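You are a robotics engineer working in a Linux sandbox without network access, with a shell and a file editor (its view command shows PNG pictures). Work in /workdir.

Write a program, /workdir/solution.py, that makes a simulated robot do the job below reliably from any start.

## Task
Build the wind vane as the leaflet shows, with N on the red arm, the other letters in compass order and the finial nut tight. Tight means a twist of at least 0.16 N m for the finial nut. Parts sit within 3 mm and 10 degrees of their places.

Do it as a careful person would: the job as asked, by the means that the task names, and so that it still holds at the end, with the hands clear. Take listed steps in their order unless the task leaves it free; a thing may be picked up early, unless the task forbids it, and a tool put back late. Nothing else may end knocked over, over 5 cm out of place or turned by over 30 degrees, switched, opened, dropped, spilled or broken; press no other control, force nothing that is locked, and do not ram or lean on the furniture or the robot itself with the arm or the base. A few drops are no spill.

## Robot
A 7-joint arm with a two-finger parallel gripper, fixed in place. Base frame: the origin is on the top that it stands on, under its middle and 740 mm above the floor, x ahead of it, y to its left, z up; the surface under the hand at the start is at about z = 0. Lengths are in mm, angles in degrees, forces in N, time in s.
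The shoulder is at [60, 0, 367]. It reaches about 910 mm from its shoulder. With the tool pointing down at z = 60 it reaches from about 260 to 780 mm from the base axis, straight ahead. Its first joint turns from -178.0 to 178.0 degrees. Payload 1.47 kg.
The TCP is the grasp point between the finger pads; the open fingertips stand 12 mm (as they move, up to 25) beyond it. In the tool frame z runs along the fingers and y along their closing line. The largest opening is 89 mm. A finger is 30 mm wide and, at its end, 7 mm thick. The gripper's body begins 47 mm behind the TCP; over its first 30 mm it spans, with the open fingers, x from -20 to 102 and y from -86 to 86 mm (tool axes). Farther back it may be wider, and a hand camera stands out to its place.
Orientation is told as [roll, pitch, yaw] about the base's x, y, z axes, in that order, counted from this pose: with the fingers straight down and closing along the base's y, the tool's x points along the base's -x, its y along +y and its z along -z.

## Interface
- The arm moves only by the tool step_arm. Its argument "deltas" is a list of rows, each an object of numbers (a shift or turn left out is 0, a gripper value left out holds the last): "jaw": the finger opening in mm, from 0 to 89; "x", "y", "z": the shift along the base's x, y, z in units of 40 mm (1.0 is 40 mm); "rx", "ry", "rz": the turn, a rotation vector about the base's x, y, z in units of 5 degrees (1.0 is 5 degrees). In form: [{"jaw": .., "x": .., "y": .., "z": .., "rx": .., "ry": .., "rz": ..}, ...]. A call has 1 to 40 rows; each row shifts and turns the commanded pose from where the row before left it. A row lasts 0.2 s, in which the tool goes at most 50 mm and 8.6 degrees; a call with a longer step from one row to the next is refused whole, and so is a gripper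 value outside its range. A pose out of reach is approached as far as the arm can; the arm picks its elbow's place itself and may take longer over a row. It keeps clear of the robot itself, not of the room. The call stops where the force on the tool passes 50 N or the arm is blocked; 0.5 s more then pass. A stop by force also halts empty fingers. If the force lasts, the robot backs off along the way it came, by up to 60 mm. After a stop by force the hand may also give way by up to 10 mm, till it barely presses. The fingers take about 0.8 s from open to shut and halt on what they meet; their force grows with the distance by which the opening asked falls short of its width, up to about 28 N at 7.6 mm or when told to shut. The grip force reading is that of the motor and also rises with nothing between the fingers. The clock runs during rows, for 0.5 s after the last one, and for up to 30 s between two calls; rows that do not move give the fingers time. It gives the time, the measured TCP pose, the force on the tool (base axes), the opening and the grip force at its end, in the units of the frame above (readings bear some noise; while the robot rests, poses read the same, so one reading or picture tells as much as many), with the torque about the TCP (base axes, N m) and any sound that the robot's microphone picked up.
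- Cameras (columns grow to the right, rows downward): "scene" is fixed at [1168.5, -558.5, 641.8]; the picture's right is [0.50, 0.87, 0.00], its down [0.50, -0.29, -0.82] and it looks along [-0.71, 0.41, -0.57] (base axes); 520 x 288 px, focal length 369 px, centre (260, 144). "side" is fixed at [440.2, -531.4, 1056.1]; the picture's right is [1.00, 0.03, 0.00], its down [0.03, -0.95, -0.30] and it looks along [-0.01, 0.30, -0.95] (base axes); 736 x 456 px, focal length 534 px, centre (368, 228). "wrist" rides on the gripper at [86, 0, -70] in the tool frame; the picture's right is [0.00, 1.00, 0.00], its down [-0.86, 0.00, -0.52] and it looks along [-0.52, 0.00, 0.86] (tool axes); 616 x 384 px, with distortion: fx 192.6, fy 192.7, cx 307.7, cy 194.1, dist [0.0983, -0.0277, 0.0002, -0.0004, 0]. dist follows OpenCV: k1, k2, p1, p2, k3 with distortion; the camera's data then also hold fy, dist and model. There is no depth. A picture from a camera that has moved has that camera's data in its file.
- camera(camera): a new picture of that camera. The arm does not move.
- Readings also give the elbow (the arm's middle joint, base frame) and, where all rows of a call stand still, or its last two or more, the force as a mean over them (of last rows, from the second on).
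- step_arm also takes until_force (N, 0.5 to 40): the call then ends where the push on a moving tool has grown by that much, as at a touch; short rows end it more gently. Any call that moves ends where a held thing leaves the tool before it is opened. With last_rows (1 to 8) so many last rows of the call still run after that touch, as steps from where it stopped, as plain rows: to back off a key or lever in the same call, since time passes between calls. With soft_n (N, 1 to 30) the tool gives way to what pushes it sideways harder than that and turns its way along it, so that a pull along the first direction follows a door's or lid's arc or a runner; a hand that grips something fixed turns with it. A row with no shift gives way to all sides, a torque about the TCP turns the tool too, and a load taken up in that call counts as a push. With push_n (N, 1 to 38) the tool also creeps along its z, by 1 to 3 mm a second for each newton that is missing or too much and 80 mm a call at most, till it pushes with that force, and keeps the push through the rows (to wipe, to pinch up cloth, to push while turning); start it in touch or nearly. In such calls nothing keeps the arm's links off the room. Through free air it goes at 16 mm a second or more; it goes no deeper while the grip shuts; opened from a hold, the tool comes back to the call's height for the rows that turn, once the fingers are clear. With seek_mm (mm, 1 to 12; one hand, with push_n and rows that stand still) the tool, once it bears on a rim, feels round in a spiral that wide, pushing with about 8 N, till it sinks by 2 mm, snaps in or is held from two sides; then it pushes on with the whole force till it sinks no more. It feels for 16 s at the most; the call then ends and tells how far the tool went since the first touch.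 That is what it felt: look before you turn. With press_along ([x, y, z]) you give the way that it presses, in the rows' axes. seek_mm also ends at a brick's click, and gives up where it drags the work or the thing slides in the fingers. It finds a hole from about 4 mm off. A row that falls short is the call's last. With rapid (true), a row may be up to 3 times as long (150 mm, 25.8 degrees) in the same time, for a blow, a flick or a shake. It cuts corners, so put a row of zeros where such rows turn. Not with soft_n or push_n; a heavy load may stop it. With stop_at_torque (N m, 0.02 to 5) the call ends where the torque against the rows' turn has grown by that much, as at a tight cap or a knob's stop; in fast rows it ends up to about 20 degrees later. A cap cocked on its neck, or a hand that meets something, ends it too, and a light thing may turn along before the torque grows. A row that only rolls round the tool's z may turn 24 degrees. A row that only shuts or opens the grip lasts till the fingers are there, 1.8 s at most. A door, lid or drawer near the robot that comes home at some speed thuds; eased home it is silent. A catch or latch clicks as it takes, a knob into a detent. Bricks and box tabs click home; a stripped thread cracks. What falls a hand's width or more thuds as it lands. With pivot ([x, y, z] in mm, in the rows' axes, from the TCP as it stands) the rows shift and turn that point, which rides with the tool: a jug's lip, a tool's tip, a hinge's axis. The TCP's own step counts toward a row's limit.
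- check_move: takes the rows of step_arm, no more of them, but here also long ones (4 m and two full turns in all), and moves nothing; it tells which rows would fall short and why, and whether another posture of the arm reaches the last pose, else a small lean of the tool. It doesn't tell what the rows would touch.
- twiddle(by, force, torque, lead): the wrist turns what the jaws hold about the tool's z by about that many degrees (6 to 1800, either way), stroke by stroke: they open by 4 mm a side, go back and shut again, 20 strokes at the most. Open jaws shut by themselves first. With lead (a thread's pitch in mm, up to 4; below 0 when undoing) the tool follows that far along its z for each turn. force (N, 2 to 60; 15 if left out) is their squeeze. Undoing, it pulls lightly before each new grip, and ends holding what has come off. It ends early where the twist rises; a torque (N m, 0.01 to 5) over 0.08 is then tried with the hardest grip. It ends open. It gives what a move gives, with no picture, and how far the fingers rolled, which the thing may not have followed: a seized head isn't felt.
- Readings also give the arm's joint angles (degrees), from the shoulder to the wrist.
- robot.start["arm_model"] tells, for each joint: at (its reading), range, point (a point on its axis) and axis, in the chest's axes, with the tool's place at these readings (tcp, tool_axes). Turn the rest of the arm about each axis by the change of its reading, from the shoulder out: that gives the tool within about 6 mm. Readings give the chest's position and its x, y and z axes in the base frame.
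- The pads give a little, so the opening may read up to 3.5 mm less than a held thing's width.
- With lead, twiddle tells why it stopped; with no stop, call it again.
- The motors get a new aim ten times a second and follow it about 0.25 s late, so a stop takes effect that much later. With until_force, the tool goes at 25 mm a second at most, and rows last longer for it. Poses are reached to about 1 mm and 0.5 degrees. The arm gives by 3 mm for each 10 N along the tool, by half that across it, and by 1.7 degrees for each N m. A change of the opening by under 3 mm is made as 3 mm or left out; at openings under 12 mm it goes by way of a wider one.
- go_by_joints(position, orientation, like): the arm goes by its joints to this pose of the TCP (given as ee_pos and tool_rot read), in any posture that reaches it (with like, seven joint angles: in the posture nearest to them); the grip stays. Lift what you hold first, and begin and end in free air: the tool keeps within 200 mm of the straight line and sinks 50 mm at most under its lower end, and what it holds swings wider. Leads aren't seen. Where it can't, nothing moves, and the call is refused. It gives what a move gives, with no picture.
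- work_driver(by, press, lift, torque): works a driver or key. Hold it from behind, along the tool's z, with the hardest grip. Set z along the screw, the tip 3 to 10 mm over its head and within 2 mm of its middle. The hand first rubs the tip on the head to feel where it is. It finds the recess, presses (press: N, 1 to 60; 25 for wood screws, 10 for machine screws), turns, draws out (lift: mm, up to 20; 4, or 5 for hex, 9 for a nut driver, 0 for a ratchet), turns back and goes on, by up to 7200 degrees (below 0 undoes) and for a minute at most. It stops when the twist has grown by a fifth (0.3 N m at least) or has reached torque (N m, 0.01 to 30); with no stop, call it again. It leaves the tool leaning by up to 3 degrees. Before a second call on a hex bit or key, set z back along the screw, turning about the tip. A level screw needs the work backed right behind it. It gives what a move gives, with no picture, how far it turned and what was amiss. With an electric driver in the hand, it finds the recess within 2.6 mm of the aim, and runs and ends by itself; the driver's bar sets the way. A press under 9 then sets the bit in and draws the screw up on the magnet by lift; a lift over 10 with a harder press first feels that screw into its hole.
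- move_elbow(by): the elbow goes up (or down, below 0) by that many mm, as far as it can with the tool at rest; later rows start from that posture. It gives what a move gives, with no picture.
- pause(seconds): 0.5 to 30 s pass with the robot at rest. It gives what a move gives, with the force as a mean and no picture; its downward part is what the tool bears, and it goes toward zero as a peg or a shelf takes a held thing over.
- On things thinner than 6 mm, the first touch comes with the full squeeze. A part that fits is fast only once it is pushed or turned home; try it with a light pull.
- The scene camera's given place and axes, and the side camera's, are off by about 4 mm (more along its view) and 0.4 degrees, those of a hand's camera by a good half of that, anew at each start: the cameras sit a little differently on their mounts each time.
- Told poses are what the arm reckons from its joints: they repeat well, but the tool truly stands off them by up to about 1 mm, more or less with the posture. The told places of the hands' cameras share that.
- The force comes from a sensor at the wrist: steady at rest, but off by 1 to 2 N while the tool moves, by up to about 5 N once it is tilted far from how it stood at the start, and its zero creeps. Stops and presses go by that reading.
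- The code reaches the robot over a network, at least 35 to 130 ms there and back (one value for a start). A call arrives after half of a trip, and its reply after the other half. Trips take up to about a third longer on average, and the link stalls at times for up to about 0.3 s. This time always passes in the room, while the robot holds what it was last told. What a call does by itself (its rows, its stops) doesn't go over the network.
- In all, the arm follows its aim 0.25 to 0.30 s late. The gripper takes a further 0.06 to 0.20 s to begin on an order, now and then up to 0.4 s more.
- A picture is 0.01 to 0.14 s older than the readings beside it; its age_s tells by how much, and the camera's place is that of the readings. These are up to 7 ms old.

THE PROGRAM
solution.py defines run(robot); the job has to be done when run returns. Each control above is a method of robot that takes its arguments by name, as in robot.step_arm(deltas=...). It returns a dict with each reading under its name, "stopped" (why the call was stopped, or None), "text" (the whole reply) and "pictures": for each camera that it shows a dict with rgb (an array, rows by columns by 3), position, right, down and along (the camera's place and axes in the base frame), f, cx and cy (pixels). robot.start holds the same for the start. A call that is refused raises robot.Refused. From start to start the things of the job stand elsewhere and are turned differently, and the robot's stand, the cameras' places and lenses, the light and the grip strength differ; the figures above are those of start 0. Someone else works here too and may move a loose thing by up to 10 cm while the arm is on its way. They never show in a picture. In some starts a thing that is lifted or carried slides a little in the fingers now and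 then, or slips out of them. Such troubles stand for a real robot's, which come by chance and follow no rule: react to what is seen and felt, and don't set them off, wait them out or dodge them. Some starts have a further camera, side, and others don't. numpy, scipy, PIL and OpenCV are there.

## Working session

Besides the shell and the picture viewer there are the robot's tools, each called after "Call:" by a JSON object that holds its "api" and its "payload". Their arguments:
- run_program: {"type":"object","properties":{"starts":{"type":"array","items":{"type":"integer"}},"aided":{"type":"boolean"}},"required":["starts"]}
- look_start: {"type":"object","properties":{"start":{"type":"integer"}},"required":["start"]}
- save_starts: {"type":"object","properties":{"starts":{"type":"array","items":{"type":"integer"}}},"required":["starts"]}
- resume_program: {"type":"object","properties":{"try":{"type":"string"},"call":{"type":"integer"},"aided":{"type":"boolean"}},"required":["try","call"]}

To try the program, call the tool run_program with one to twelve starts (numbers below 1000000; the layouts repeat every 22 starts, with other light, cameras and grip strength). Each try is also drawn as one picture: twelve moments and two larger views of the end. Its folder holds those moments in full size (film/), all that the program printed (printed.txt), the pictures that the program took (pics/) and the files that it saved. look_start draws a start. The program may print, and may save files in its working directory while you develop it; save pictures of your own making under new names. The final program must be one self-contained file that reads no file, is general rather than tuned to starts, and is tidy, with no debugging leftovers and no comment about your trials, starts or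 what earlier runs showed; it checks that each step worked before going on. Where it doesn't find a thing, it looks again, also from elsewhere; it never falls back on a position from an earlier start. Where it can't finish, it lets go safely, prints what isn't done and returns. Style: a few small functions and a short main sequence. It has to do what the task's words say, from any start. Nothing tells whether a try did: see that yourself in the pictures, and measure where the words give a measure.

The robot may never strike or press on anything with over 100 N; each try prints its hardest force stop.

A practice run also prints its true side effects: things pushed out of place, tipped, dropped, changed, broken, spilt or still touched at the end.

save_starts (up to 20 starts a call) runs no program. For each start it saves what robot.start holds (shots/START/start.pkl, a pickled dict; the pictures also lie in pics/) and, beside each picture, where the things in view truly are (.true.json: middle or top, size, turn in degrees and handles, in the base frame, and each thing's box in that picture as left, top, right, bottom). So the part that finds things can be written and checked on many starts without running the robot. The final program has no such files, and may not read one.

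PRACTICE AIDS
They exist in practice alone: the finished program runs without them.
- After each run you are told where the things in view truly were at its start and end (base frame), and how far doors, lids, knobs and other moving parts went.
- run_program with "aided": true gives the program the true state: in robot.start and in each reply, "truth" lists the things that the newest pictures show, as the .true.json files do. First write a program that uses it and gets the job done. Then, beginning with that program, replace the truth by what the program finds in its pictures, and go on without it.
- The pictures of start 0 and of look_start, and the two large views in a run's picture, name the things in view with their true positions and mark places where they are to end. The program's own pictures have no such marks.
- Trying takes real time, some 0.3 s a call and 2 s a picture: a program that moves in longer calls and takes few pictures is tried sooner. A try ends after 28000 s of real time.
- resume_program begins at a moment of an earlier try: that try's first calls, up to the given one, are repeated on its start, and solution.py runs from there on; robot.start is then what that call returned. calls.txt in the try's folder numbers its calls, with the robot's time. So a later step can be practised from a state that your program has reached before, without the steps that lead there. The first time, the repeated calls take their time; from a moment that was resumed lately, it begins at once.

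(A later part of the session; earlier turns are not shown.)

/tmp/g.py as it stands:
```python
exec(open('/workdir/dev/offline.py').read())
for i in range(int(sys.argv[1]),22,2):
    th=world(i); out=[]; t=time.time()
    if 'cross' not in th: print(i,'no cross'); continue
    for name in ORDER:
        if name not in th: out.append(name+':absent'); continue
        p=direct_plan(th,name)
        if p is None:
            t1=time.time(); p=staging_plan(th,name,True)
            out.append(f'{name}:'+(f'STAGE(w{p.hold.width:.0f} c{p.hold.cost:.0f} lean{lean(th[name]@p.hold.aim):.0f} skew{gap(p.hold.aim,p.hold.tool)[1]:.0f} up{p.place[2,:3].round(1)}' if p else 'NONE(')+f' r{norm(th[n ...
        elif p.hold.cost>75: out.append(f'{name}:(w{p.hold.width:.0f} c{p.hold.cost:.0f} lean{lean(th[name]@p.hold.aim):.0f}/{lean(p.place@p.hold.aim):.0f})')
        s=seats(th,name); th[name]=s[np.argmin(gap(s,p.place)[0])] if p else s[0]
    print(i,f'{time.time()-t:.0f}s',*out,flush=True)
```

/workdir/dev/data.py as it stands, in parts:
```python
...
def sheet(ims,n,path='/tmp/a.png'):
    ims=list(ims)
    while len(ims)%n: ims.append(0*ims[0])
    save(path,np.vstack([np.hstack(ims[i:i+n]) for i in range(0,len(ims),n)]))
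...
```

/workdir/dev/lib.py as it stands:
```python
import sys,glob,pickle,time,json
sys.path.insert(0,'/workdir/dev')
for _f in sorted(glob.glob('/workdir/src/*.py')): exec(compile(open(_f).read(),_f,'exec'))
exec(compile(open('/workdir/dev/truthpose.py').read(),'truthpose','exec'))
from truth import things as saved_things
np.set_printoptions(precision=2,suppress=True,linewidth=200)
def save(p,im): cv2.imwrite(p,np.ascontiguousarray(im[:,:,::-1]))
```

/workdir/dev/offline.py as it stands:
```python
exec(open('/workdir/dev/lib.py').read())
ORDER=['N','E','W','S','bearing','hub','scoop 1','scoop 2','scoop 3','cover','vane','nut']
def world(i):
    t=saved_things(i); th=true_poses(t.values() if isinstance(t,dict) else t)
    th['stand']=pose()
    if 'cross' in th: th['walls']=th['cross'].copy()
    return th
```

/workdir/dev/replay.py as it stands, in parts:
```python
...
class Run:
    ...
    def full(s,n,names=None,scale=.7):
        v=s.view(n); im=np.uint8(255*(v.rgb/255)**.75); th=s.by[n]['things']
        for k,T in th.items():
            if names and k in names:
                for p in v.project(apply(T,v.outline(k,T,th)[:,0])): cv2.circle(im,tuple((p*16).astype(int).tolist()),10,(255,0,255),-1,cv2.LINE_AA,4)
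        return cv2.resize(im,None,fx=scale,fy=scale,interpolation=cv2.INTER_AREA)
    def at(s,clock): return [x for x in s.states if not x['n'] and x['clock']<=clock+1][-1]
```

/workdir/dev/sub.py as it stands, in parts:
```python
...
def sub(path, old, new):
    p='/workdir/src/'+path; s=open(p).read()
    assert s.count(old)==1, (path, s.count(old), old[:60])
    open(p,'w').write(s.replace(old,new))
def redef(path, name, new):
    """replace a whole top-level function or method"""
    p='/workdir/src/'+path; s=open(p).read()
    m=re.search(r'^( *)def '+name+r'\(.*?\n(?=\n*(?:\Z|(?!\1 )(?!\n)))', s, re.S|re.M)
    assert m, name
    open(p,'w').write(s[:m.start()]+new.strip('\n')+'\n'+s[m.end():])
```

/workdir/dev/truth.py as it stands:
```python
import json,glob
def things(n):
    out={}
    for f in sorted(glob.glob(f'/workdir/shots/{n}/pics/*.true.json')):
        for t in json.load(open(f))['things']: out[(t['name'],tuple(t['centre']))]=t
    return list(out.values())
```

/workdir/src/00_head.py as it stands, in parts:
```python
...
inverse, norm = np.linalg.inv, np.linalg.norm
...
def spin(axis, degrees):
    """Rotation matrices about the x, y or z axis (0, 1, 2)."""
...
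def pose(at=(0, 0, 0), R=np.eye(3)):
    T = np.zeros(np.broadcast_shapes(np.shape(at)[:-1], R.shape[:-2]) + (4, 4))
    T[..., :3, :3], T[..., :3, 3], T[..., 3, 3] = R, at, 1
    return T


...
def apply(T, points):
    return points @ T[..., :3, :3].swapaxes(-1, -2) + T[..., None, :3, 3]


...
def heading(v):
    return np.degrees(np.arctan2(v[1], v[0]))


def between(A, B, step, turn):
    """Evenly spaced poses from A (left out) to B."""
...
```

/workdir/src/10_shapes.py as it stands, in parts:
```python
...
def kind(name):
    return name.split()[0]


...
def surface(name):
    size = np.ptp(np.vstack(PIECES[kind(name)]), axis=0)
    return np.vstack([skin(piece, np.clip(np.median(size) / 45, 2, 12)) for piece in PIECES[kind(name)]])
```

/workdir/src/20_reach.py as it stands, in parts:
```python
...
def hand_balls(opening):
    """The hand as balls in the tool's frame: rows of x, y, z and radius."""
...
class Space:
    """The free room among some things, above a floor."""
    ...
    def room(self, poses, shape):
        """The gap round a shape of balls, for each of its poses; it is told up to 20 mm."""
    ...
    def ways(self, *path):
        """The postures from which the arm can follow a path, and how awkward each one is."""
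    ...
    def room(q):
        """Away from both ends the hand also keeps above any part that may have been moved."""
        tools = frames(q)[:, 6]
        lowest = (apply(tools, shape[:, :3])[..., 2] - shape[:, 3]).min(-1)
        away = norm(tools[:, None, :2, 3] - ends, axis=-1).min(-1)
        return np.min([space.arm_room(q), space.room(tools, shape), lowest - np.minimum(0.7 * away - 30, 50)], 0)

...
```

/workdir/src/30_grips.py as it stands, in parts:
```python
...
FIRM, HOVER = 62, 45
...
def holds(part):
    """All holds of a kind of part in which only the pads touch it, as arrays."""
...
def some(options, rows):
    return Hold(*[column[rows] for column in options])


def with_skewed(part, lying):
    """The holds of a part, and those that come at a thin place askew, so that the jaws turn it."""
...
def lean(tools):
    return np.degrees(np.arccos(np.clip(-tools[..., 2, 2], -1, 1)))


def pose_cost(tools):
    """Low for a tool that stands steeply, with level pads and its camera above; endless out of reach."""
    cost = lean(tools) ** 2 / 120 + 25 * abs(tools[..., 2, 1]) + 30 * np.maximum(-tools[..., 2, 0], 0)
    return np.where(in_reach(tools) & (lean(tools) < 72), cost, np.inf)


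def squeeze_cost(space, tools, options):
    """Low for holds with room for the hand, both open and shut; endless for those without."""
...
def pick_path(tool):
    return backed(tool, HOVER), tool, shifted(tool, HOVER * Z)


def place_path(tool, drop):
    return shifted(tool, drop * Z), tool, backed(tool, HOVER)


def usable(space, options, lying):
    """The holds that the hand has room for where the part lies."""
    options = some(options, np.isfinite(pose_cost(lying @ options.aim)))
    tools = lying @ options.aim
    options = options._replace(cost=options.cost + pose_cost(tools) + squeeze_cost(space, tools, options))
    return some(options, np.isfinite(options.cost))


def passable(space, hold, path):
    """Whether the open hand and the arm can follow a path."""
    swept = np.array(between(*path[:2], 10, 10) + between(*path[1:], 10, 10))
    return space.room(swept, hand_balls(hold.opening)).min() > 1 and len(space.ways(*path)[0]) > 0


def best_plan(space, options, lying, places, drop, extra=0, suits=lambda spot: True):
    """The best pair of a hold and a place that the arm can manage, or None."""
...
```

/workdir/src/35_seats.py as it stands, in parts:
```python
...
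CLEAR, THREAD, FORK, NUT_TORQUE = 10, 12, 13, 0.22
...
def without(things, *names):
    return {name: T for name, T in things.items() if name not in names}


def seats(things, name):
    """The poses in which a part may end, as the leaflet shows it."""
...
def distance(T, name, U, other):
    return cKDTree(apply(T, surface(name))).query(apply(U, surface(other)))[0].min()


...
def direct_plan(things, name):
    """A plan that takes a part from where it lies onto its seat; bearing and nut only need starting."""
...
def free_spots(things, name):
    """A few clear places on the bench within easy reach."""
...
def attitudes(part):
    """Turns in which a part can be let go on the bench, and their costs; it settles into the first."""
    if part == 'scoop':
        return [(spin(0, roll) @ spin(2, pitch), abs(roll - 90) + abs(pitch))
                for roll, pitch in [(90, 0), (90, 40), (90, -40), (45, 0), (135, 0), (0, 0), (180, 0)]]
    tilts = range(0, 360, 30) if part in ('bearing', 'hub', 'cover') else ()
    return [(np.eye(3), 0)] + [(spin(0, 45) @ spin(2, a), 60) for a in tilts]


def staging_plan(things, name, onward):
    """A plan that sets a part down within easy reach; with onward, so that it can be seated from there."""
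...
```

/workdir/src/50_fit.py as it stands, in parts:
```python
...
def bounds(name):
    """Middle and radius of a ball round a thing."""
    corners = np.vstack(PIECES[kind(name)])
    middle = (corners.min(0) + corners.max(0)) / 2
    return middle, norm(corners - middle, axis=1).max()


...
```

View /workdir/start0/pics/000_side.png

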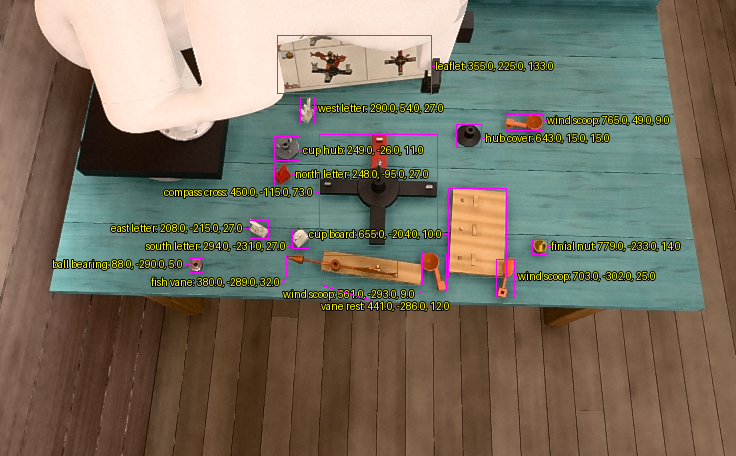

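```bash
cd /workdir && ls runs/025_start18 runs/025_start18/film | head -40; cat > /tmp/g2.py <<'EOF'
exec(open('/workdir/dev/offline.py').read())
# for each scoop in each layout: is it pickable at all (firm / any), and direct-plan to which pegs
for i in range(int(sys.argv[1]),22,2):
    th=world(i); out=[]; t=time.time()
    if 'cross' not in th: print(i,'no cross'); continue
    for name in ORDER[:6]: th[name]=seats(th,name)[0]
    for name in ORDER[6:9]:
        if name not in th: continue
        space=Space(without(th,name)); o=usable(space,with_skewed('scoop',th[name]),th[name])
        idx=np.argsort(o.cost)[:200]; n=0
        for j in idx[::10]:
            n+=passable(space,some(o,j),pick_path(th[name]@o.aim[j]))
        out.append(f'r{norm(th[name][:2,3]):.0f} up{th[name][2,:3].round(1)} usable {len(o.cost)} pass {n}/20 |')
    print(i,'cross',th['cross'][:2,3].round(0),round(heading(th['cross'][:3,0])),*out,flush=True)
EOF
export OMP_NUM_THREADS=1; (python /tmp/g2.py 0 > /tmp/o0 & python /tmp/g2.py 1 > /tmp/o1; wait); sort -n /tmp/o0 /tmp/o1
```

```text
runs/025_start18:
calls.txt
film
film.png
log.txt
pics
printed.txt
solution.py
states.pkl

runs/025_start18/film:
00_0s.png
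01_35s.png
02_98s.png
03_139s.png
04_196s.png
05_274s.png
06_423s.png
07_580s.png
08_756s.png
09_890s.png
10_1039s.png
11_1198s.png
0 cross [ 450. -115.] 0 r667 up[ 0.1 -1.   0. ] usable 852 pass 19/20 | r774 up[0. 0. 1.] usable 510 pass 20/20 | r732 up[ 0.1 -1.   0. ] usable 934 pass 20/20 |
1 cross [ 450. -135.] -180 r226 up[ 0.1 -1.   0. ] usable 1694 pass 20/20 | r313 up[ 0.1 -1.   0. ] usable 821 pass 17/20 | r363 up[ 0.1 -1.   0. ] usable 2245 pass 19/20 |
2 cross [ 506. -201.] 135 r322 up[0. 0. 1.] usable 497 pass 17/20 | r388 up[ 0.1 -1.   0. ] usable 863 pass 20/20 | r459 up[ 0.1 -1.   0. ] usable 2143 pass 20/20 |
3 cross [ 550. -135.] -180 r304 up[ 0.1 -1.   0. ] usable 2269 pass 19/20 | r309 up[ 0.1 -1.   0. ] usable 1992 pass 16/20 | r637 up[ 0.1 -1.   0. ] usable 677 pass 20/20 |
4 cross [484. 293.] -135 r326 up[ 0.1 -1.   0. ] usable 1805 pass 20/20 | r351 up[0. 0. 1.] usable 1081 pass 20/20 | r232 up[ 0.1 -1.   0. ] usable 461 pass 20/20 |
5 cross [ 350. -215.] 0 r634 up[ 0.1 -1.   0. ] usable 1787 pass 20/20 | r676 up[ 0.1 -1.   0. ] usable 2330 pass 20/20 | r712 up[ 0.1 -1.   0. ] usable 1074 pass 20/20 |
6 cross [ 343. -223.] -45 r728 up[ 0.1 -1.   0. ] usable 527 pass 20/20 | r809 up[ 0.1 -1.   0. ] usable 1207 pass 20/20 | r608 up[ 0.2 -1.   0. ] usable 1510 pass 20/20 |
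7 cross [470. 166.] 45 r724 up[ 0.1 -1.   0. ] usable 1203 pass 20/20 | r745 up[ 0.2 -1.   0. ] usable 880 pass 20/20 | r739 up[ 0.1 -1.   0. ] usable 843 pass 20/20 |
8 cross [435. 202.] 45 r728 up[ 0.1 -1.   0. ] usable 1410 pass 20/20 | r810 up[ 0.1 -1.   0. ] usable 191 pass 20/20 | r788 up[ 0.1 -1.   0. ] usable 335 pass 20/20 |
9 cross [550. -35.] -180 r311 up[ 0.1 -1.   0. ] usable 2280 pass 20/20 | r378 up[ 0.1 -1.   0. ] usable 317 pass 20/20 | r365 up[ 0.1 -1.   0. ] usable 2001 pass 20/20 |
10 cross [435. 131.] 45 r580 up[ 0.2 -1.   0. ] usable 1456 pass 19/20 | r664 up[ 0.1 -1.   0. ] usable 1667 pass 20/20 | r737 up[ 0.1 -1.   0. ] usable 832 pass 20/20 |
11 cross [364.  60.] 45 r701 up[0. 1. 0.] usable 234 pass 20/20 | r301 up[ 0.3 -1.   0. ] usable 743 pass 20/20 | r600 up[0. 0. 1.] usable 1703 pass 20/20 |
12 cross [ 550. -135.] -180 r278 up[ 0.1 -1.   0. ] usable 2043 pass 20/20 | r404 up[ 0.1 -1.   0. ] usable 630 pass 18/20 | r286 up[ 0.1 -1.   0. ] usable 2009 pass 19/20 |
13 cross [550. 165.] 180 r397 up[ 0.2 -1.   0. ] usable 2528 pass 20/20 | r536 up[ 0.1 -1.   0. ] usable 426 pass 20/20 | r263 up[ 0.1 -1.   0. ] usable 1759 pass 17/20 |
14 cross [550. -35.] -180 r273 up[ 0.1 -1.   0. ] usable 1069 pass 20/20 | r237 up[ 0.3 -1.   0. ] usable 1794 pass 15/20 | r446 up[ 0.1 -1.   0. ] usable 2321 pass 20/20 |
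15 cross [550. -35.] -180 r340 up[ 0.1 -1.   0. ] usable 2036 pass 20/20 | r399 up[ 0.1 -1.   0. ] usable 2338 pass 20/20 | r312 up[ 0.1 -1.   0. ] usable 2148 pass 17/20 |
16 cross [470. 166.] 45 r794 up[ 0.1 -1.   0. ] usable 1236 pass 20/20 | r833 up[0. 1. 0.] usable 12 pass 2/20 | r783 up[ 0.1 -1.   0. ] usable 306 pass 20/20 |
17 cross [399. 166.] 45 r619 up[0. 0. 1.] usable 1233 pass 20/20 | r692 up[ 0.1 -1.   0. ] usable 1754 pass 20/20 | r738 up[ 0.1 -1.   0. ] usable 786 pass 20/20 |
18 cross [435. 202.] 45 r685 up[ 0.1 -1.   0. ] usable 1387 pass 20/20 | r773 up[ 0.1 -1.   0. ] usable 440 pass 20/20 | r665 up[ 0.1 -1.   0. ] usable 391 pass 19/20 |
19 no cross
20 cross [ 450. -135.] -180 r296 up[ 0.1 -1.   0. ] usable 114 pass 11/20 | r388 up[ 0.1 -1.   0. ] usable 2068 pass 20/20 | r221 up[ 0.1 -1.   0. ] usable 163 pass 16/20 |
21 cross [470. 166.] 45 r761 up[ 0.1 -1.   0. ] usable 1691 pass 20/20 | r808 up[ 0.1 -1.   0. ] usable 302 pass 20/20 | r793 up[ 0.1 -1.   0. ] usable 309 pass 20/20 |
```

```bash
cd /workdir && cat > /tmp/g3.py <<'EOF'
exec(open('/workdir/dev/offline.py').read())
for i in map(int,sys.argv[1:]):
    th=world(i); t=time.time()
    for name in ORDER[:6]: th[name]=seats(th,name)[0]
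    pegs=seats(th,'scoop 1')
    name='scoop 1'
    print('layout',i,'cross',th['cross'][:2,3], 'spots',free_spots(th,name))
    space=Space(without(th,name)); o=holds('scoop'); o=some(o,o.cost<FIRM)
    for peg in pegs:
        c=o.cost+pose_cost(peg@o.tool); k=np.isfinite(c); oo=some(o,k)
        c=c[k]+squeeze_cost(space,peg@oo.tool,oo); oo=some(oo,np.isfinite(c))
        # holds usable when lying cup-up on a bare bench
        L=pose((0,0,0),spin(0,90)); L[2,3]=-apply(L,surface('scoop'))[:,2].min()
        ln=lean(L@oo.tool); free=Space({'nut':pose((900,900,0))})
        cc=squeeze_cost(free,L@oo.tool,oo); k=np.isfinite(cc)&(ln<72)
        ok=[j for j in np.flatnonzero(k) if passable(space,some(oo,j),place_path(peg@oo.tool[j],21.5))]
        print(' peg az %.0f rel %.0f'%(heading(peg[:3,0]),(heading(peg[:3,0])-heading(peg[:3,3])+180)%360-180),'seatable',len(oo.cost),'also liftable',k.sum(),'passable',len(ok), sorted({(round(lean(L@oo.tool[j])),round(lean(peg@oo.tool[j])),round(oo.width[j]),int((L@oo.tool[j])[2,0]>0)) for j in ok}))
EOF
export OMP_NUM_THREADS=1; python /tmp/g3.py 1 3 5 0
```

```text
layout 1 cross [ 450. -135.] spots [array([  10., -305.,    0.]), array([ 570., -265.,    0.]), array([650., -45.,   0.])]
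 peg az -150 rel -132 seatable 1331 also liftable 0 passable 0 []
 peg az -30 rel -13 seatable 1379 also liftable 0 passable 0 []
 peg az 90 rel 105 seatable 1385 also liftable 0 passable 0 []
layout 3 cross [ 550. -135.] spots [array([ 430., -265.,    0.]), array([  90., -305.,    0.]), array([750., -25.,   0.])]
 peg az -150 rel -135 seatable 1335 also liftable 0 passable 0 []
 peg az -30 rel -16 seatable 1219 also liftable 0 passable 0 []
 peg az 90 rel 102 seatable 1074 also liftable 0 passable 0 []
layout 5 cross [ 350. -215.] spots [array([490., -85.,   0.]), array([610., -65.,   0.]), array([  90., -385.,    0.])]
 peg az 30 rel 59 seatable 1337 also liftable 0 passable 0 []
 peg az 150 rel -178 seatable 1379 also liftable 0 passable 0 []
 peg az -90 rel -56 seatable 1387 also liftable 0 passable 0 []
layout 0 cross [ 450. -115.] spots [array([530.,  55.,   0.]), array([330.,  15.,   0.]), array([ 170., -285.,    0.])]
 peg az 30 rel 43 seatable 1306 also liftable 0 passable 0 []
 peg az 150 rel 164 seatable 1379 also liftable 0 passable 0 []
 peg az -90 rel -74 seatable 1345 also liftable 0 passable 0 []
```

```bash
cd /workdir && cat dev/sub.py && python - <<'EOF'
import sys; sys.path.insert(0,'dev')
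from sub import *
sub('src/35_seats.py',"return [(spin(0, roll) @ spin(2, pitch), abs(roll - 90) + abs(pitch))","return [(spin(0, -roll) @ spin(2, pitch), abs(roll - 90) + abs(pitch))")
EOF
sed -i 's/spin(0,90)); L/spin(0,-90)); L/' /tmp/g3.py; export OMP_NUM_THREADS=1; python /tmp/g3.py 1 3 5 0;  (python /tmp/g.py 0 > /tmp/o0 & python /tmp/g.py 1 > /tmp/o1; wait); sort -n /tmp/o0 /tmp/o1
```

```text
import re
def sub(path, old, new):
    p='/workdir/src/'+path; s=open(p).read()
    assert s.count(old)==1, (path, s.count(old), old[:60])
    open(p,'w').write(s.replace(old,new))
def redef(path, name, new):
    """replace a whole top-level function or method"""
    p='/workdir/src/'+path; s=open(p).read()
    m=re.search(r'^( *)def '+name+r'\(.*?\n(?=\n*(?:\Z|(?!\1 )(?!\n)))', s, re.S|re.M)
    assert m, name
    open(p,'w').write(s[:m.start()]+new.strip('\n')+'\n'+s[m.end():])
layout 1 cross [ 450. -135.] spots [array([  10., -305.,    0.]), array([ 570., -265.,    0.]), array([650., -45.,   0.])]
 peg az -150 rel -132 seatable 1331 also liftable 313 passable 238 [(20, 70, 36, 0), (20, 70, 36, 1), (20, 72, 36, 0), (20, 72, 36, 1), (30, 60, 36, 0), (30, 60, 36, 1), (30, 61, 36, 0), (30, 61, 36, 1), (40, 50, 36, 0), (40, 50, 36, 1), (40, 51, 36, 0), (40, 51, 36, 1), (50, 40, 36, 1), (50, 41, 36, 1), (60, 30, 36, 1), (60, 32, 36, 1), (60, 38, 36, 1), (70, 20, 36, 1), (70, 23, 36, 1), (70, 31, 36, 1)]
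 peg az -30 rel -13 seatable 1379 also liftable 306 passable 197 [(30, 60, 36, 0), (30, 60, 36, 1), (30, 61, 36, 0), (30, 61, 36, 1), (40, 50, 36, 0), (40, 50, 36, 1), (40, 51, 36, 0), (40, 51, 36, 1), (40, 54, 36, 0), (40, 54, 36, 1), (50, 40, 36, 1), (50, 41, 36, 1), (50, 46, 36, 1), (60, 30, 36, 1), (60, 32, 36, 1), (60, 38, 36, 1), (70, 20, 36, 1), (70, 23, 36, 1), (70, 31, 36, 1)]
 peg az 90 rel 105 seatable 1385 also liftable 328 passable 247 [(30, 60, 36, 0), (30, 60, 36, 1), (30, 61, 36, 0), (30, 61, 36, 1), (30, 63, 36, 0), (30, 63, 36, 1), (40, 50, 36, 0), (40, 50, 36, 1), (40, 51, 36, 0), (40, 51, 36, 1), (40, 54, 36, 0), (40, 54, 36, 1), (50, 40, 36, 1), (50, 41, 36, 1), (50, 46, 36, 1), (60, 30, 36, 1), (60, 32, 36, 1), (60, 38, 36, 1), (70, 20, 36, 1), (70, 23, 36, 1), (70, 31, 36, 1)]
layout 3 cross [ 550. -135.] spots [array([ 430., -265.,    0.]), array([  90., -305.,    0.]), array([750., -25.,   0.])]
 peg az -150 rel -135 seatable 1335 also liftable 322 passable 321 [(20, 70, 36, 0), (20, 70, 36, 1), (20, 72, 36, 0), (20, 72, 36, 1), (30, 60, 36, 0), (30, 60, 36, 1), (30, 61, 36, 0), (30, 61, 36, 1), (30, 63, 36, 0), (30, 63, 36, 1), (40, 50, 36, 0), (40, 50, 36, 1), (40, 51, 36, 0), (40, 51, 36, 1), (40, 54, 36, 0), (40, 54, 36, 1), (50, 40, 36, 1), (50, 41, 36, 1), (50, 46, 36, 1), (60, 30, 36, 1), (60, 32, 36, 1), (60, 38, 36, 1), (70, 20, 36, 1), (70, 23, 36, 1), (70, 31, 36, 1)]
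 peg az -30 rel -16 seatable 1219 also liftable 300 passable 169 [(30, 60, 36, 0), (30, 60, 36, 1), (30, 61, 36, 0), (30, 61, 36, 1), (40, 50, 36, 0), (40, 50, 36, 1), (40, 51, 36, 0), (40, 51, 36, 1), (40, 54, 36, 0), (40, 54, 36, 1), (50, 40, 36, 1), (50, 41, 36, 1), (50, 46, 36, 1), (60, 30, 36, 1), (60, 32, 36, 1), (60, 38, 36, 1), (70, 20, 36, 1), (70, 23, 36, 1), (70, 31, 36, 1)]
 peg az 90 rel 102 seatable 1074 also liftable 77 passable 58 [(50, 40, 36, 1), (50, 41, 36, 1), (50, 46, 36, 1), (60, 30, 36, 1), (60, 32, 36, 1), (60, 38, 36, 1), (70, 20, 36, 1), (70, 23, 36, 1), (70, 31, 36, 1)]
layout 5 cross [ 350. -215.] spots [array([490., -85.,   0.]), array([610., -65.,   0.]), array([  90., -385.,    0.])]
 peg az 30 rel 59 seatable 1337 also liftable 319 passable 260 [(20, 70, 36, 0), (20, 70, 36, 1), (30, 60, 36, 0), (30, 60, 36, 1), (30, 61, 36, 0), (30, 61, 36, 1), (30, 63, 36, 0), (30, 63, 36, 1), (40, 50, 36, 0), (40, 50, 36, 1), (40, 51, 36, 0), (40, 51, 36, 1), (40, 54, 36, 0), (40, 54, 36, 1), (50, 40, 36, 1), (50, 41, 36, 1), (50, 46, 36, 1), (60, 30, 36, 1), (60, 32, 36, 1), (60, 38, 36, 1), (70, 20, 36, 1), (70, 23, 36, 1), (70, 31, 36, 1)]
 peg az 150 rel -178 seatable 1379 also liftable 306 passable 306 [(20, 70, 36, 0), (20, 70, 36, 1), (20, 72, 36, 0), (30, 60, 36, 0), (30, 60, 36, 1), (30, 61, 36, 0), (30, 61, 36, 1), (30, 63, 36, 0), (30, 63, 36, 1), (40, 50, 36, 0), (40, 50, 36, 1), (40, 51, 36, 0), (40, 51, 36, 1), (40, 54, 36, 0), (40, 54, 36, 1), (50, 40, 36, 1), (50, 41, 36, 1), (50, 46, 36, 1), (60, 30, 36, 1), (60, 32, 36, 1), (60, 38, 36, 1), (70, 20, 36, 1), (70, 23, 36, 1), (70, 31, 36, 1)]
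 peg az -90 rel -56 seatable 1387 also liftable 330 passable 330 [(20, 70, 36, 0), (20, 70, 36, 1), (20, 72, 36, 0), (20, 72, 36, 1), (30, 60, 36, 0), (30, 60, 36, 1), (30, 61, 36, 0), (30, 61, 36, 1), (30, 63, 36, 0), (30, 63, 36, 1), (40, 50, 36, 0), (40, 50, 36, 1), (40, 51, 36, 0), (40, 51, 36, 1), (40, 54, 36, 0), (40, 54, 36, 1), (50, 40, 36, 1), (50, 41, 36, 1), (50, 46, 36, 1), (60, 30, 36, 1), (60, 32, 36, 1), (60, 38, 36, 1), (70, 20, 36, 1), (70, 23, 36, 1), (70, 31, 36, 1)]
layout 0 cross [ 450. -115.] spots [array([530.,  55.,   0.]), array([330.,  15.,   0.]), array([ 170., -285.,    0.])]
 peg az 30 rel 43 seatable 1306 also liftable 288 passable 177 [(30, 60, 36, 0), (30, 60, 36, 1), (30, 61, 36, 0), (30, 61, 36, 1), (40, 50, 36, 0), (40, 50, 36, 1), (40, 51, 36, 0), (40, 51, 36, 1), (40, 54, 36, 0), (40, 54, 36, 1), (50, 40, 36, 1), (50, 41, 36, 1), (50, 46, 36, 1), (60, 30, 36, 1), (60, 32, 36, 1), (60, 38, 36, 1), (70, 20, 36, 1), (70, 23, 36, 1), (70, 31, 36, 1)]
 peg az 150 rel 164 seatable 1379 also liftable 306 passable 235 [(20, 70, 36, 0), (20, 70, 36, 1), (30, 60, 36, 0), (30, 60, 36, 1), (30, 61, 36, 0), (30, 61, 36, 1), (30, 63, 36, 0), (30, 63, 36, 1), (40, 50, 36, 0), (40, 50, 36, 1), (40, 51, 36, 0), (40, 51, 36, 1), (40, 54, 36, 0), (40, 54, 36, 1), (50, 40, 36, 1), (50, 41, 36, 1), (50, 46, 36, 1), (60, 30, 36, 1), (60, 32, 36, 1), (60, 38, 36, 1), (70, 20, 36, 1), (70, 23, 36, 1), (70, 31, 36, 1)]
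 peg az -90 rel -74 seatable 1345 also liftable 330 passable 330 [(20, 70, 36, 0), (20, 70, 36, 1), (20, 72, 36, 0), (20, 72, 36, 1), (30, 60, 36, 0), (30, 60, 36, 1), (30, 61, 36, 0), (30, 61, 36, 1), (30, 63, 36, 0), (30, 63, 36, 1), (40, 50, 36, 0), (40, 50, 36, 1), (40, 51, 36, 0), (40, 51, 36, 1), (40, 54, 36, 0), (40, 54, 36, 1), (50, 40, 36, 1), (50, 41, 36, 1), (50, 46, 36, 1), (60, 30, 36, 1), (60, 32, 36, 1), (60, 38, 36, 1), (70, 20, 36, 1), (70, 23, 36, 1), (70, 31, 36, 1)]
0 24s scoop 3:NONE( r732 5s) nut:STAGE(w28 c19 lean20 skew0 up[0. 0. 1.] r813 2s)
1 18s scoop 2:NONE( r313 2s)
2 16s S:STAGE(w25 c53 lean40 skew0 up[0. 0. 1.] r895 1s) scoop 3:NONE( r459 7s)
3 16s scoop 2:NONE( r309 8s) scoop 3:NONE( r637 1s)
4 10s
5 13s scoop 3:NONE( r712 5s)
6 10s E:STAGE(w5 c6 lean10 skew0 up[0. 0. 1.] r193 2s)
7 8s
8 15s scoop 2:NONE( r810 4s) scoop 3:NONE( r788 4s)
9 14s scoop 2:NONE( r378 2s) scoop 3:NONE( r365 5s)
10 12s scoop 3:NONE( r737 4s) nut:STAGE(w28 c19 lean20 skew0 up[0. 0. 1.] r825 1s)
11 26s scoop 1:NONE( r701 17s) scoop 2:NONE( r301 1s)
12 6s
13 11s scoop 3:NONE( r263 3s) nut:STAGE(w28 c19 lean10 skew0 up[0. 0. 1.] r180 1s)
14 8s N:STAGE(w5 c85 lean50 skew18 up[0. 0. 1.] r893 1s)
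15 11s scoop 3:NONE( r312 4s)
16 16s scoop 2:NONE( r833 9s) scoop 3:NONE( r783 0s)
17 14s scoop 3:NONE( r738 5s)
18 13s scoop 1:NONE( r685 6s) scoop 2:NONE( r773 0s)
19 no cross
20 7s
21 13s scoop 3:NONE( r793 3s) nut:STAGE(w28 c24 lean30 skew0 up[0. 0. 1.] r845 1s)Traceback (most recent call last):
  File "<stdin>", line 3, in <module>
  File "/workdir/dev/sub.py", line 3, in sub
    p='/workdir/src/'+path; s=open(p).read()
                              ~~~~^^^
FileNotFoundError: [Errno 2] No such file or directory: '/workdir/src/src/35_seats.py'
```

```bash
cd /workdir && python - <<'EOF'
import sys; sys.path.insert(0,'dev')
from sub import *
sub('35_seats.py',"return [(spin(0, roll) @ spin(2, pitch), abs(roll - 90) + abs(pitch))","return [(spin(0, -roll) @ spin(2, pitch), abs(roll - 90) + abs(pitch))")
EOF
export OMP_NUM_THREADS=1; (python /tmp/g.py 0 > /tmp/o0 & python /tmp/g.py 1 > /tmp/o1; wait); sort -n /tmp/o0 /tmp/o1
```

```text
0 23s scoop 3:STAGE(w14 c6 lean4 skew0 up[ 0. -1.  0.] r732 4s) nut:STAGE(w28 c19 lean20 skew0 up[0. 0. 1.] r813 2s)
1 17s scoop 2:STAGE(w14 c7 lean6 skew0 up[ 0. -1.  0.] r313 2s)
2 11s S:STAGE(w25 c53 lean40 skew0 up[0. 0. 1.] r895 1s) scoop 3:STAGE(w14 c6 lean4 skew0 up[ 0. -1.  0.] r459 1s)
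3 13s scoop 2:STAGE(w14 c6 lean4 skew0 up[ 0. -1.  0.] r309 3s) scoop 3:STAGE(w14 c6 lean4 skew0 up[ 0. -1.  0.] r637 3s)
4 9s
5 9s scoop 3:STAGE(w14 c6 lean4 skew0 up[ 0. -1.  0.] r712 1s)
6 10s E:STAGE(w5 c6 lean10 skew0 up[0. 0. 1.] r193 1s)
7 7s
8 10s scoop 2:STAGE(w36 c25 lean30 skew0 up[ 0. -1.  0.] r810 2s) scoop 3:STAGE(w14 c17 lean14 skew0 up[ 0. -1.  0.] r788 1s)
9 10s scoop 2:STAGE(w14 c16 lean4 skew0 up[ 0. -1.  0.] r378 2s)
10 8s scoop 3:STAGE(w14 c6 lean4 skew0 up[ 0. -1.  0.] r737 1s) nut:STAGE(w28 c19 lean20 skew0 up[0. 0. 1.] r825 1s)
11 10s scoop 1:NONE( r701 0s) scoop 2:STAGE(w36 c72 lean10 skew0 up[ 0. -1.  0.] r301 3s)
12 6s
13 9s scoop 3:STAGE(w14 c6 lean4 skew0 up[ 0. -1.  0.] r263 2s) nut:STAGE(w28 c19 lean10 skew0 up[0. 0. 1.] r180 1s)
14 7s N:STAGE(w5 c85 lean50 skew18 up[0. 0. 1.] r893 1s)
15 11s scoop 3:STAGE(w14 c6 lean4 skew0 up[ 0. -1.  0.] r312 4s)
16 8s scoop 2:NONE( r833 0s) scoop 3:STAGE(w14 c16 lean14 skew0 up[ 0. -1.  0.] r783 1s)
17 10s scoop 3:STAGE(w14 c6 lean4 skew0 up[ 0. -1.  0.] r738 1s)
18 12s scoop 1:STAGE(w14 c6 lean4 skew0 up[ 0. -1.  0.] r685 2s) scoop 2:STAGE(w14 c6 lean4 skew0 up[ 0. -1.  0.] r773 1s) scoop 3:STAGE(w36 c25 lean4 skew0 up[ 0. -1.  0.] r665 3s)
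19 no cross
20 7s
21 10s scoop 3:STAGE(w36 c20 lean20 skew0 up[ 0. -1.  0.] r793 1s) nut:STAGE(w28 c24 lean30 skew0 up[0. 0. 1.] r845 1s)
```

```bash
cd /workdir && cat > /tmp/g4.py <<'EOF'
exec(open('/workdir/dev/offline.py').read())
for i,name in ((11,'scoop 1'),(16,'scoop 2')):
    th=world(i)
    for n in ORDER[:6]: th[n]=seats(th,n)[0]
    T=th[name]; print(i,T.round(2), apply(T,surface(name))[:,2].min())
    print({k:round(distance(T,name,U,k)) for k,U in th.items() if k!=name and distance(T,name,U,k)<80})
    space=Space(without(th,name)); o=usable(space,with_skewed('scoop',T),T)
    print(Counter((round(w),round(l/10)*10) for w,l in zip(o.width,lean(T@o.aim))))
    p=staging_plan(th,name,False)
    print(p and (p.hold.width,p.hold.cost,lean(T@p.hold.aim),p.place.round(2)))
    T=pose((500,0,0),spin(0,90)); T[2,3]=-apply(T,surface(name))[:,2].min()
    o=usable(Space({'stand':pose()}),with_skewed('scoop',T),T)
    print('free', Counter((round(w),round(l/10)*10) for w,l in zip(o.width,lean(T@o.aim))))
EOF
export OMP_NUM_THREADS=1; python /tmp/g4.py; python - <<'EOF'
import sys; sys.path.insert(0,'/workdir/dev')
from truth import things
for i in (11,16):
    t=things(i)
    for x in (t.values() if isinstance(t,dict) else t):
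        if 'scoop' in x['name']: print(i,{k:v for k,v in x.items() if k not in('box',)})
EOF
```

```text
11 [[  0.31  -0.     0.95 689.09]
 [  0.95   0.    -0.31 129.25]
 [  0.     1.     0.     7.76]
 [  0.     0.     0.     1.  ]] 0.15545209817909367
{}
Counter({(36, 0): 46, (14, 10): 32, (36, 10): 32, (14, 0): 28, (14, 20): 20, (36, 20): 20, (14, 30): 10, (36, 30): 10, (14, 40): 8, (36, 40): 8, (8, 40): 6, (14, 50): 4, (14, 60): 4, (36, 50): 3, (36, 60): 3})
None
free Counter({(36, 0): 46, (14, 0): 28, (14, 10): 28, (36, 10): 28, (36, 20): 28, (14, 20): 20, (14, 40): 16, (14, 30): 16, (36, 30): 16, (36, 40): 16, (14, 50): 8, (36, 50): 7, (8, 40): 6, (36, 60): 6, (14, 60): 4, (8, 50): 3})
16 [[ -0.71  -0.     0.71 749.94]
 [  0.71  -0.     0.71 362.25]
 [  0.     1.     0.     7.76]
 [  0.     0.     0.     1.  ]] 0.15545209817909367
{'scoop 1': 79}
Counter({(36, 40): 4, (36, 30): 4, (36, 50): 2, (36, 60): 2})
None
free Counter({(36, 0): 46, (14, 0): 28, (14, 10): 28, (36, 10): 28, (36, 20): 28, (14, 20): 20, (14, 40): 16, (14, 30): 16, (36, 30): 16, (36, 40): 16, (14, 50): 8, (36, 50): 7, (8, 40): 6, (36, 60): 6, (14, 60): 4, (8, 50): 3})
11 {'name': 'wind scoop', 'centre': [716.0, 153.0, 10.0], 'size': [77.0, 20.0, 37.0], 'yaw': 72.0, 'tilt': 90, 'foot_top_z': [-1.0, 20.0]}
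11 {'name': 'wind scoop', 'centre': [300.0, 139.0, 15.0], 'size': [77.0, 20.0, 37.0], 'yaw': 26.0, 'tilt': 98, 'foot_top_z': [-5.0, 35.0]}
11 {'name': 'wind scoop', 'centre': [533.0, 226.0, 30.0], 'size': [77.0, 20.0, 37.0], 'yaw': -114.0, 'tilt': 0, 'foot_top_z': [12.0, 49.0]}
16 {'name': 'wind scoop', 'centre': [732.0, 240.0, 21.0], 'size': [77.0, 20.0, 37.0], 'yaw': -142.0, 'tilt': 90, 'foot_top_z': [8.0, 34.0]}
16 {'name': 'wind scoop', 'centre': [741.0, 397.0, 10.0], 'size': [77.0, 20.0, 37.0], 'yaw': 135.0, 'tilt': 90, 'foot_top_z': [-1.0, 20.0]}
16 {'name': 'wind scoop', 'centre': [568.0, 562.0, 9.0], 'size': [77.0, 20.0, 37.0], 'yaw': 76.0, 'tilt': 90, 'foot_top_z': [-4.0, 22.0]}
```

```bash
cd /workdir && python - <<'EOF'
import sys; sys.path.insert(0,'dev')
from sub import *
redef('35_seats.py','attitudes','''
def attitudes(part):
    """Turns in which a part can be let go on the bench, and their costs; it settles into the first."""
    if part == 'scoop':
        return [(spin(0, -roll) @ spin(2, pitch), abs(roll - 90) + abs(pitch))
                for roll, pitch in [(90, 0), (90, 40), (90, -40), (45, 0), (135, 0), (0, 0), (180, 0)]]
    tilts = range(0, 360, 30) if part in ('bearing', 'hub', 'cover') else ()
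    return [(np.eye(3), 0)] + [(spin(0, 45) @ spin(2, a), 60) for a in tilts]
''')
redef('35_seats.py','staging_plan','''
def staging_plan(things, name, onward=direct_plan):
    """A plan that sets a part down within easy reach, righted or as it lies, so that onward finds a plan from there."""
    def laid(R, spot):
        points = surface(name) @ R.T
        return pose(spot - (*(R @ bounds(name)[0])[:2], points[:, 2].min()), R)

    turns, costs = zip(*attitudes(kind(name)), (things[name][:3, :3], 130))
    places = np.array([laid(spin(2, yaw) @ R, spot) for spot in free_spots(things, name)
                       for yaw in range(0, 360, 30) for R in turns])
    good = cache(lambda settled: not onward or onward({**things, name: places[settled]}, name) is not None)
    space = Space(without(things, name))
    options = usable(space, with_skewed(kind(name), things[name]), things[name])
    return best_plan(space, options, things[name], places, 2 * CLEAR, np.resize(costs, len(places)),
                     lambda spot: good(spot - spot % len(turns) % (len(turns) - 1)))
''')
EOF
cat > /tmp/g5.py <<'EOF'
exec(open('/workdir/dev/offline.py').read())
exec(open('/workdir/dev/replay.py').read())
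def solve(th,name):
    for k in range(5):
        t=time.time()
        if p:=direct_plan(th,name): print('   direct w%.0f lean %.0f/%.0f'%(p.hold.width,lean(th[name]@p.hold.aim),lean(p.place@p.hold.tool))); return True
        for on in (direct_plan,staging_plan,None):
            if p:=staging_plan(th,name,on): break
        else: print('   NONE'); return
        print('   stage',on and on.__name__,'w%.0f c%.0f lean %.0f/%.0f'%(p.hold.width,p.hold.cost,lean(th[name]@p.hold.aim),lean(p.place@p.hold.tool)),p.place[:3,3],p.place[2,:3],'%.0fs'%(time.time()-t))
        th[name]=p.place
        if kind(name)=='scoop' and p.place[2,1]<0.5:
            x=p.place[:3,0]; th[name]=pose((*p.place[:2,3],10),spin(2,heading(x))@spin(0,-90))
if __name__=='__main__':
  for i,name in ((11,'scoop 1'),(16,'scoop 2')):
    th=world(i)
    for n in ORDER[:6]: th[n]=seats(th,n)[0]
    print(i); solve(th,name)
  st=Run('025_start18').at(1042); th=dict(st['things']); print(st['name'],st['seated'])
  for name in ('scoop 2','scoop 3'):
    if name in th: print(name,(inverse(th['cross'])@th[name]).round(1)); solve(th,name)
EOF
export OMP_NUM_THREADS=1; python /tmp/g5.py
```

```text
11
   stage staging_plan w14 c6 lean 0/0 [564.52  26.02   7.6 ] [0. 1. 0.] 282s
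   stage direct_plan w36 c120 lean 60/30 [385.62 278.57   0.3 ] [0. 0. 1.] 14s
   direct w36 lean 30/60
16
   stage staging_plan w36 c105 lean 30/30 [ 394.88 -149.04    7.6 ] [0. 1. 0.] 16s
   stage direct_plan w36 c120 lean 60/30 [418.26 -93.01   0.3 ] [0. 0. 1.] 5s
   direct w36 lean 30/60
scoop 2 ['N', 'E', 'W', 'S', 'bearing', 'hub', 'scoop 1']
scoop 3 [[  0.7   0.3   0.6 -54.4]
 [ -0.6  -0.2   0.8  44.7]
 [  0.3  -0.9   0.1   9.1]
 [  0.    0.    0.    1. ]]
   NONE
```

```bash
cd /workdir && cat > /tmp/g6.py <<'EOF'
exec(open('/workdir/dev/offline.py').read())
exec(open('/workdir/dev/replay.py').read())
R=Run('025_start18')
st=R.at(1042); th=dict(st['things']); name='scoop 3'; T=th[name]
for k in th: print(k,(inverse(th['cross'])@th[k])[:3,3],(inverse(th['cross'])@th[k])[:3,0])
space=Space(without(th,name)); o=usable(space,with_skewed('scoop',T),T)
print(Counter((round(w),round(l/10)*10) for w,l in zip(o.width,lean(T@o.aim))))
idx=np.argsort(o.cost)
for j in idx[::max(1,len(idx)//20)]:
    h=some(o,j); path=pick_path(T@h.aim)
    print(h.width,round(h.cost),round(lean(path[1])),[round(space.room(np.array(between(a,b,10,10)),hand_balls(h.opening)).min(),1) for a,b in zip(path,path[1:])],len(space.ways(*path)[0]))
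n=max(x['n'] for x in R.states if x['n'] and x['clock']<1042)
sheet([R.full(k,['scoop 3','scoop 2'],.6) for k in (n-1,n)],2)
EOF
export OMP_NUM_THREADS=1; python /tmp/g6.py
```

```text
stand [-447.4   163.26    0.05] [ 0.71 -0.71 -0.  ]
cross [ 0. -0.  0.] [ 1. -0.  0.]
walls [ 0.68 -2.62 -0.26] [ 1.  0. -0.]
leaflet [ 56.14 363.08   0.36] [ 0.99 -0.12 -0.  ]
board [222.11  19.92  -1.03] [-0.99 -0.16 -0.  ]
rest [   2.58 -173.42   -1.44] [ 1. -0. -0.]
nut [249.42 219.8   -0.36] [ 0.48 -0.88 -0.  ]
vane [  14.55 -173.59   10.61] [ 1.   -0.01  0.  ]
cover [381.9  -31.4   -1.01] [-0.82  0.57  0.  ]
N [ -0.09 104.64  14.49] [ 1.    0.01 -0.  ]
E [104.66   0.4   13.58] [ 1.   -0.02 -0.  ]
W [-104.82   -0.09   14.31] [-1.    0.01 -0.  ]
S [  -0.36 -104.81   14.14] [ 1.    0.01 -0.01]
bearing [ 0.29  0.09 49.51] [ 1.   -0.01  0.01]
hub [-0.17 -0.23 59.72] [ 1.   0.1 -0. ]
scoop 1 [-15.55   6.66  68.04] [-0.92  0.39 -0.07]
scoop 3 [-54.4   44.73   9.1 ] [ 0.74 -0.58  0.35]
Counter({(14, 50): 4, (14, 60): 4, (14, 40): 2})
14.0 36 50 [np.float64(4.8), np.float64(-6.1)] 28
14.0 38 50 [np.float64(5.8), np.float64(-6.0)] 26
14.0 41 40 [np.float64(1.6), np.float64(-5.4)] 54
14.0 41 50 [np.float64(3.9), np.float64(-6.0)] 26
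14.0 43 50 [np.float64(2.9), np.float64(-5.6)] 28
14.0 44 60 [np.float64(-6.4), np.float64(-5.6)] 0
14.0 47 60 [np.float64(-6.4), np.float64(-5.8)] 0
14.0 52 60 [np.float64(-8.9), np.float64(-5.2)] 0
14.0 52 60 [np.float64(-8.8), np.float64(-5.2)] 0
14.0 60 40 [np.float64(1.6), np.float64(-5.4)] 67
```

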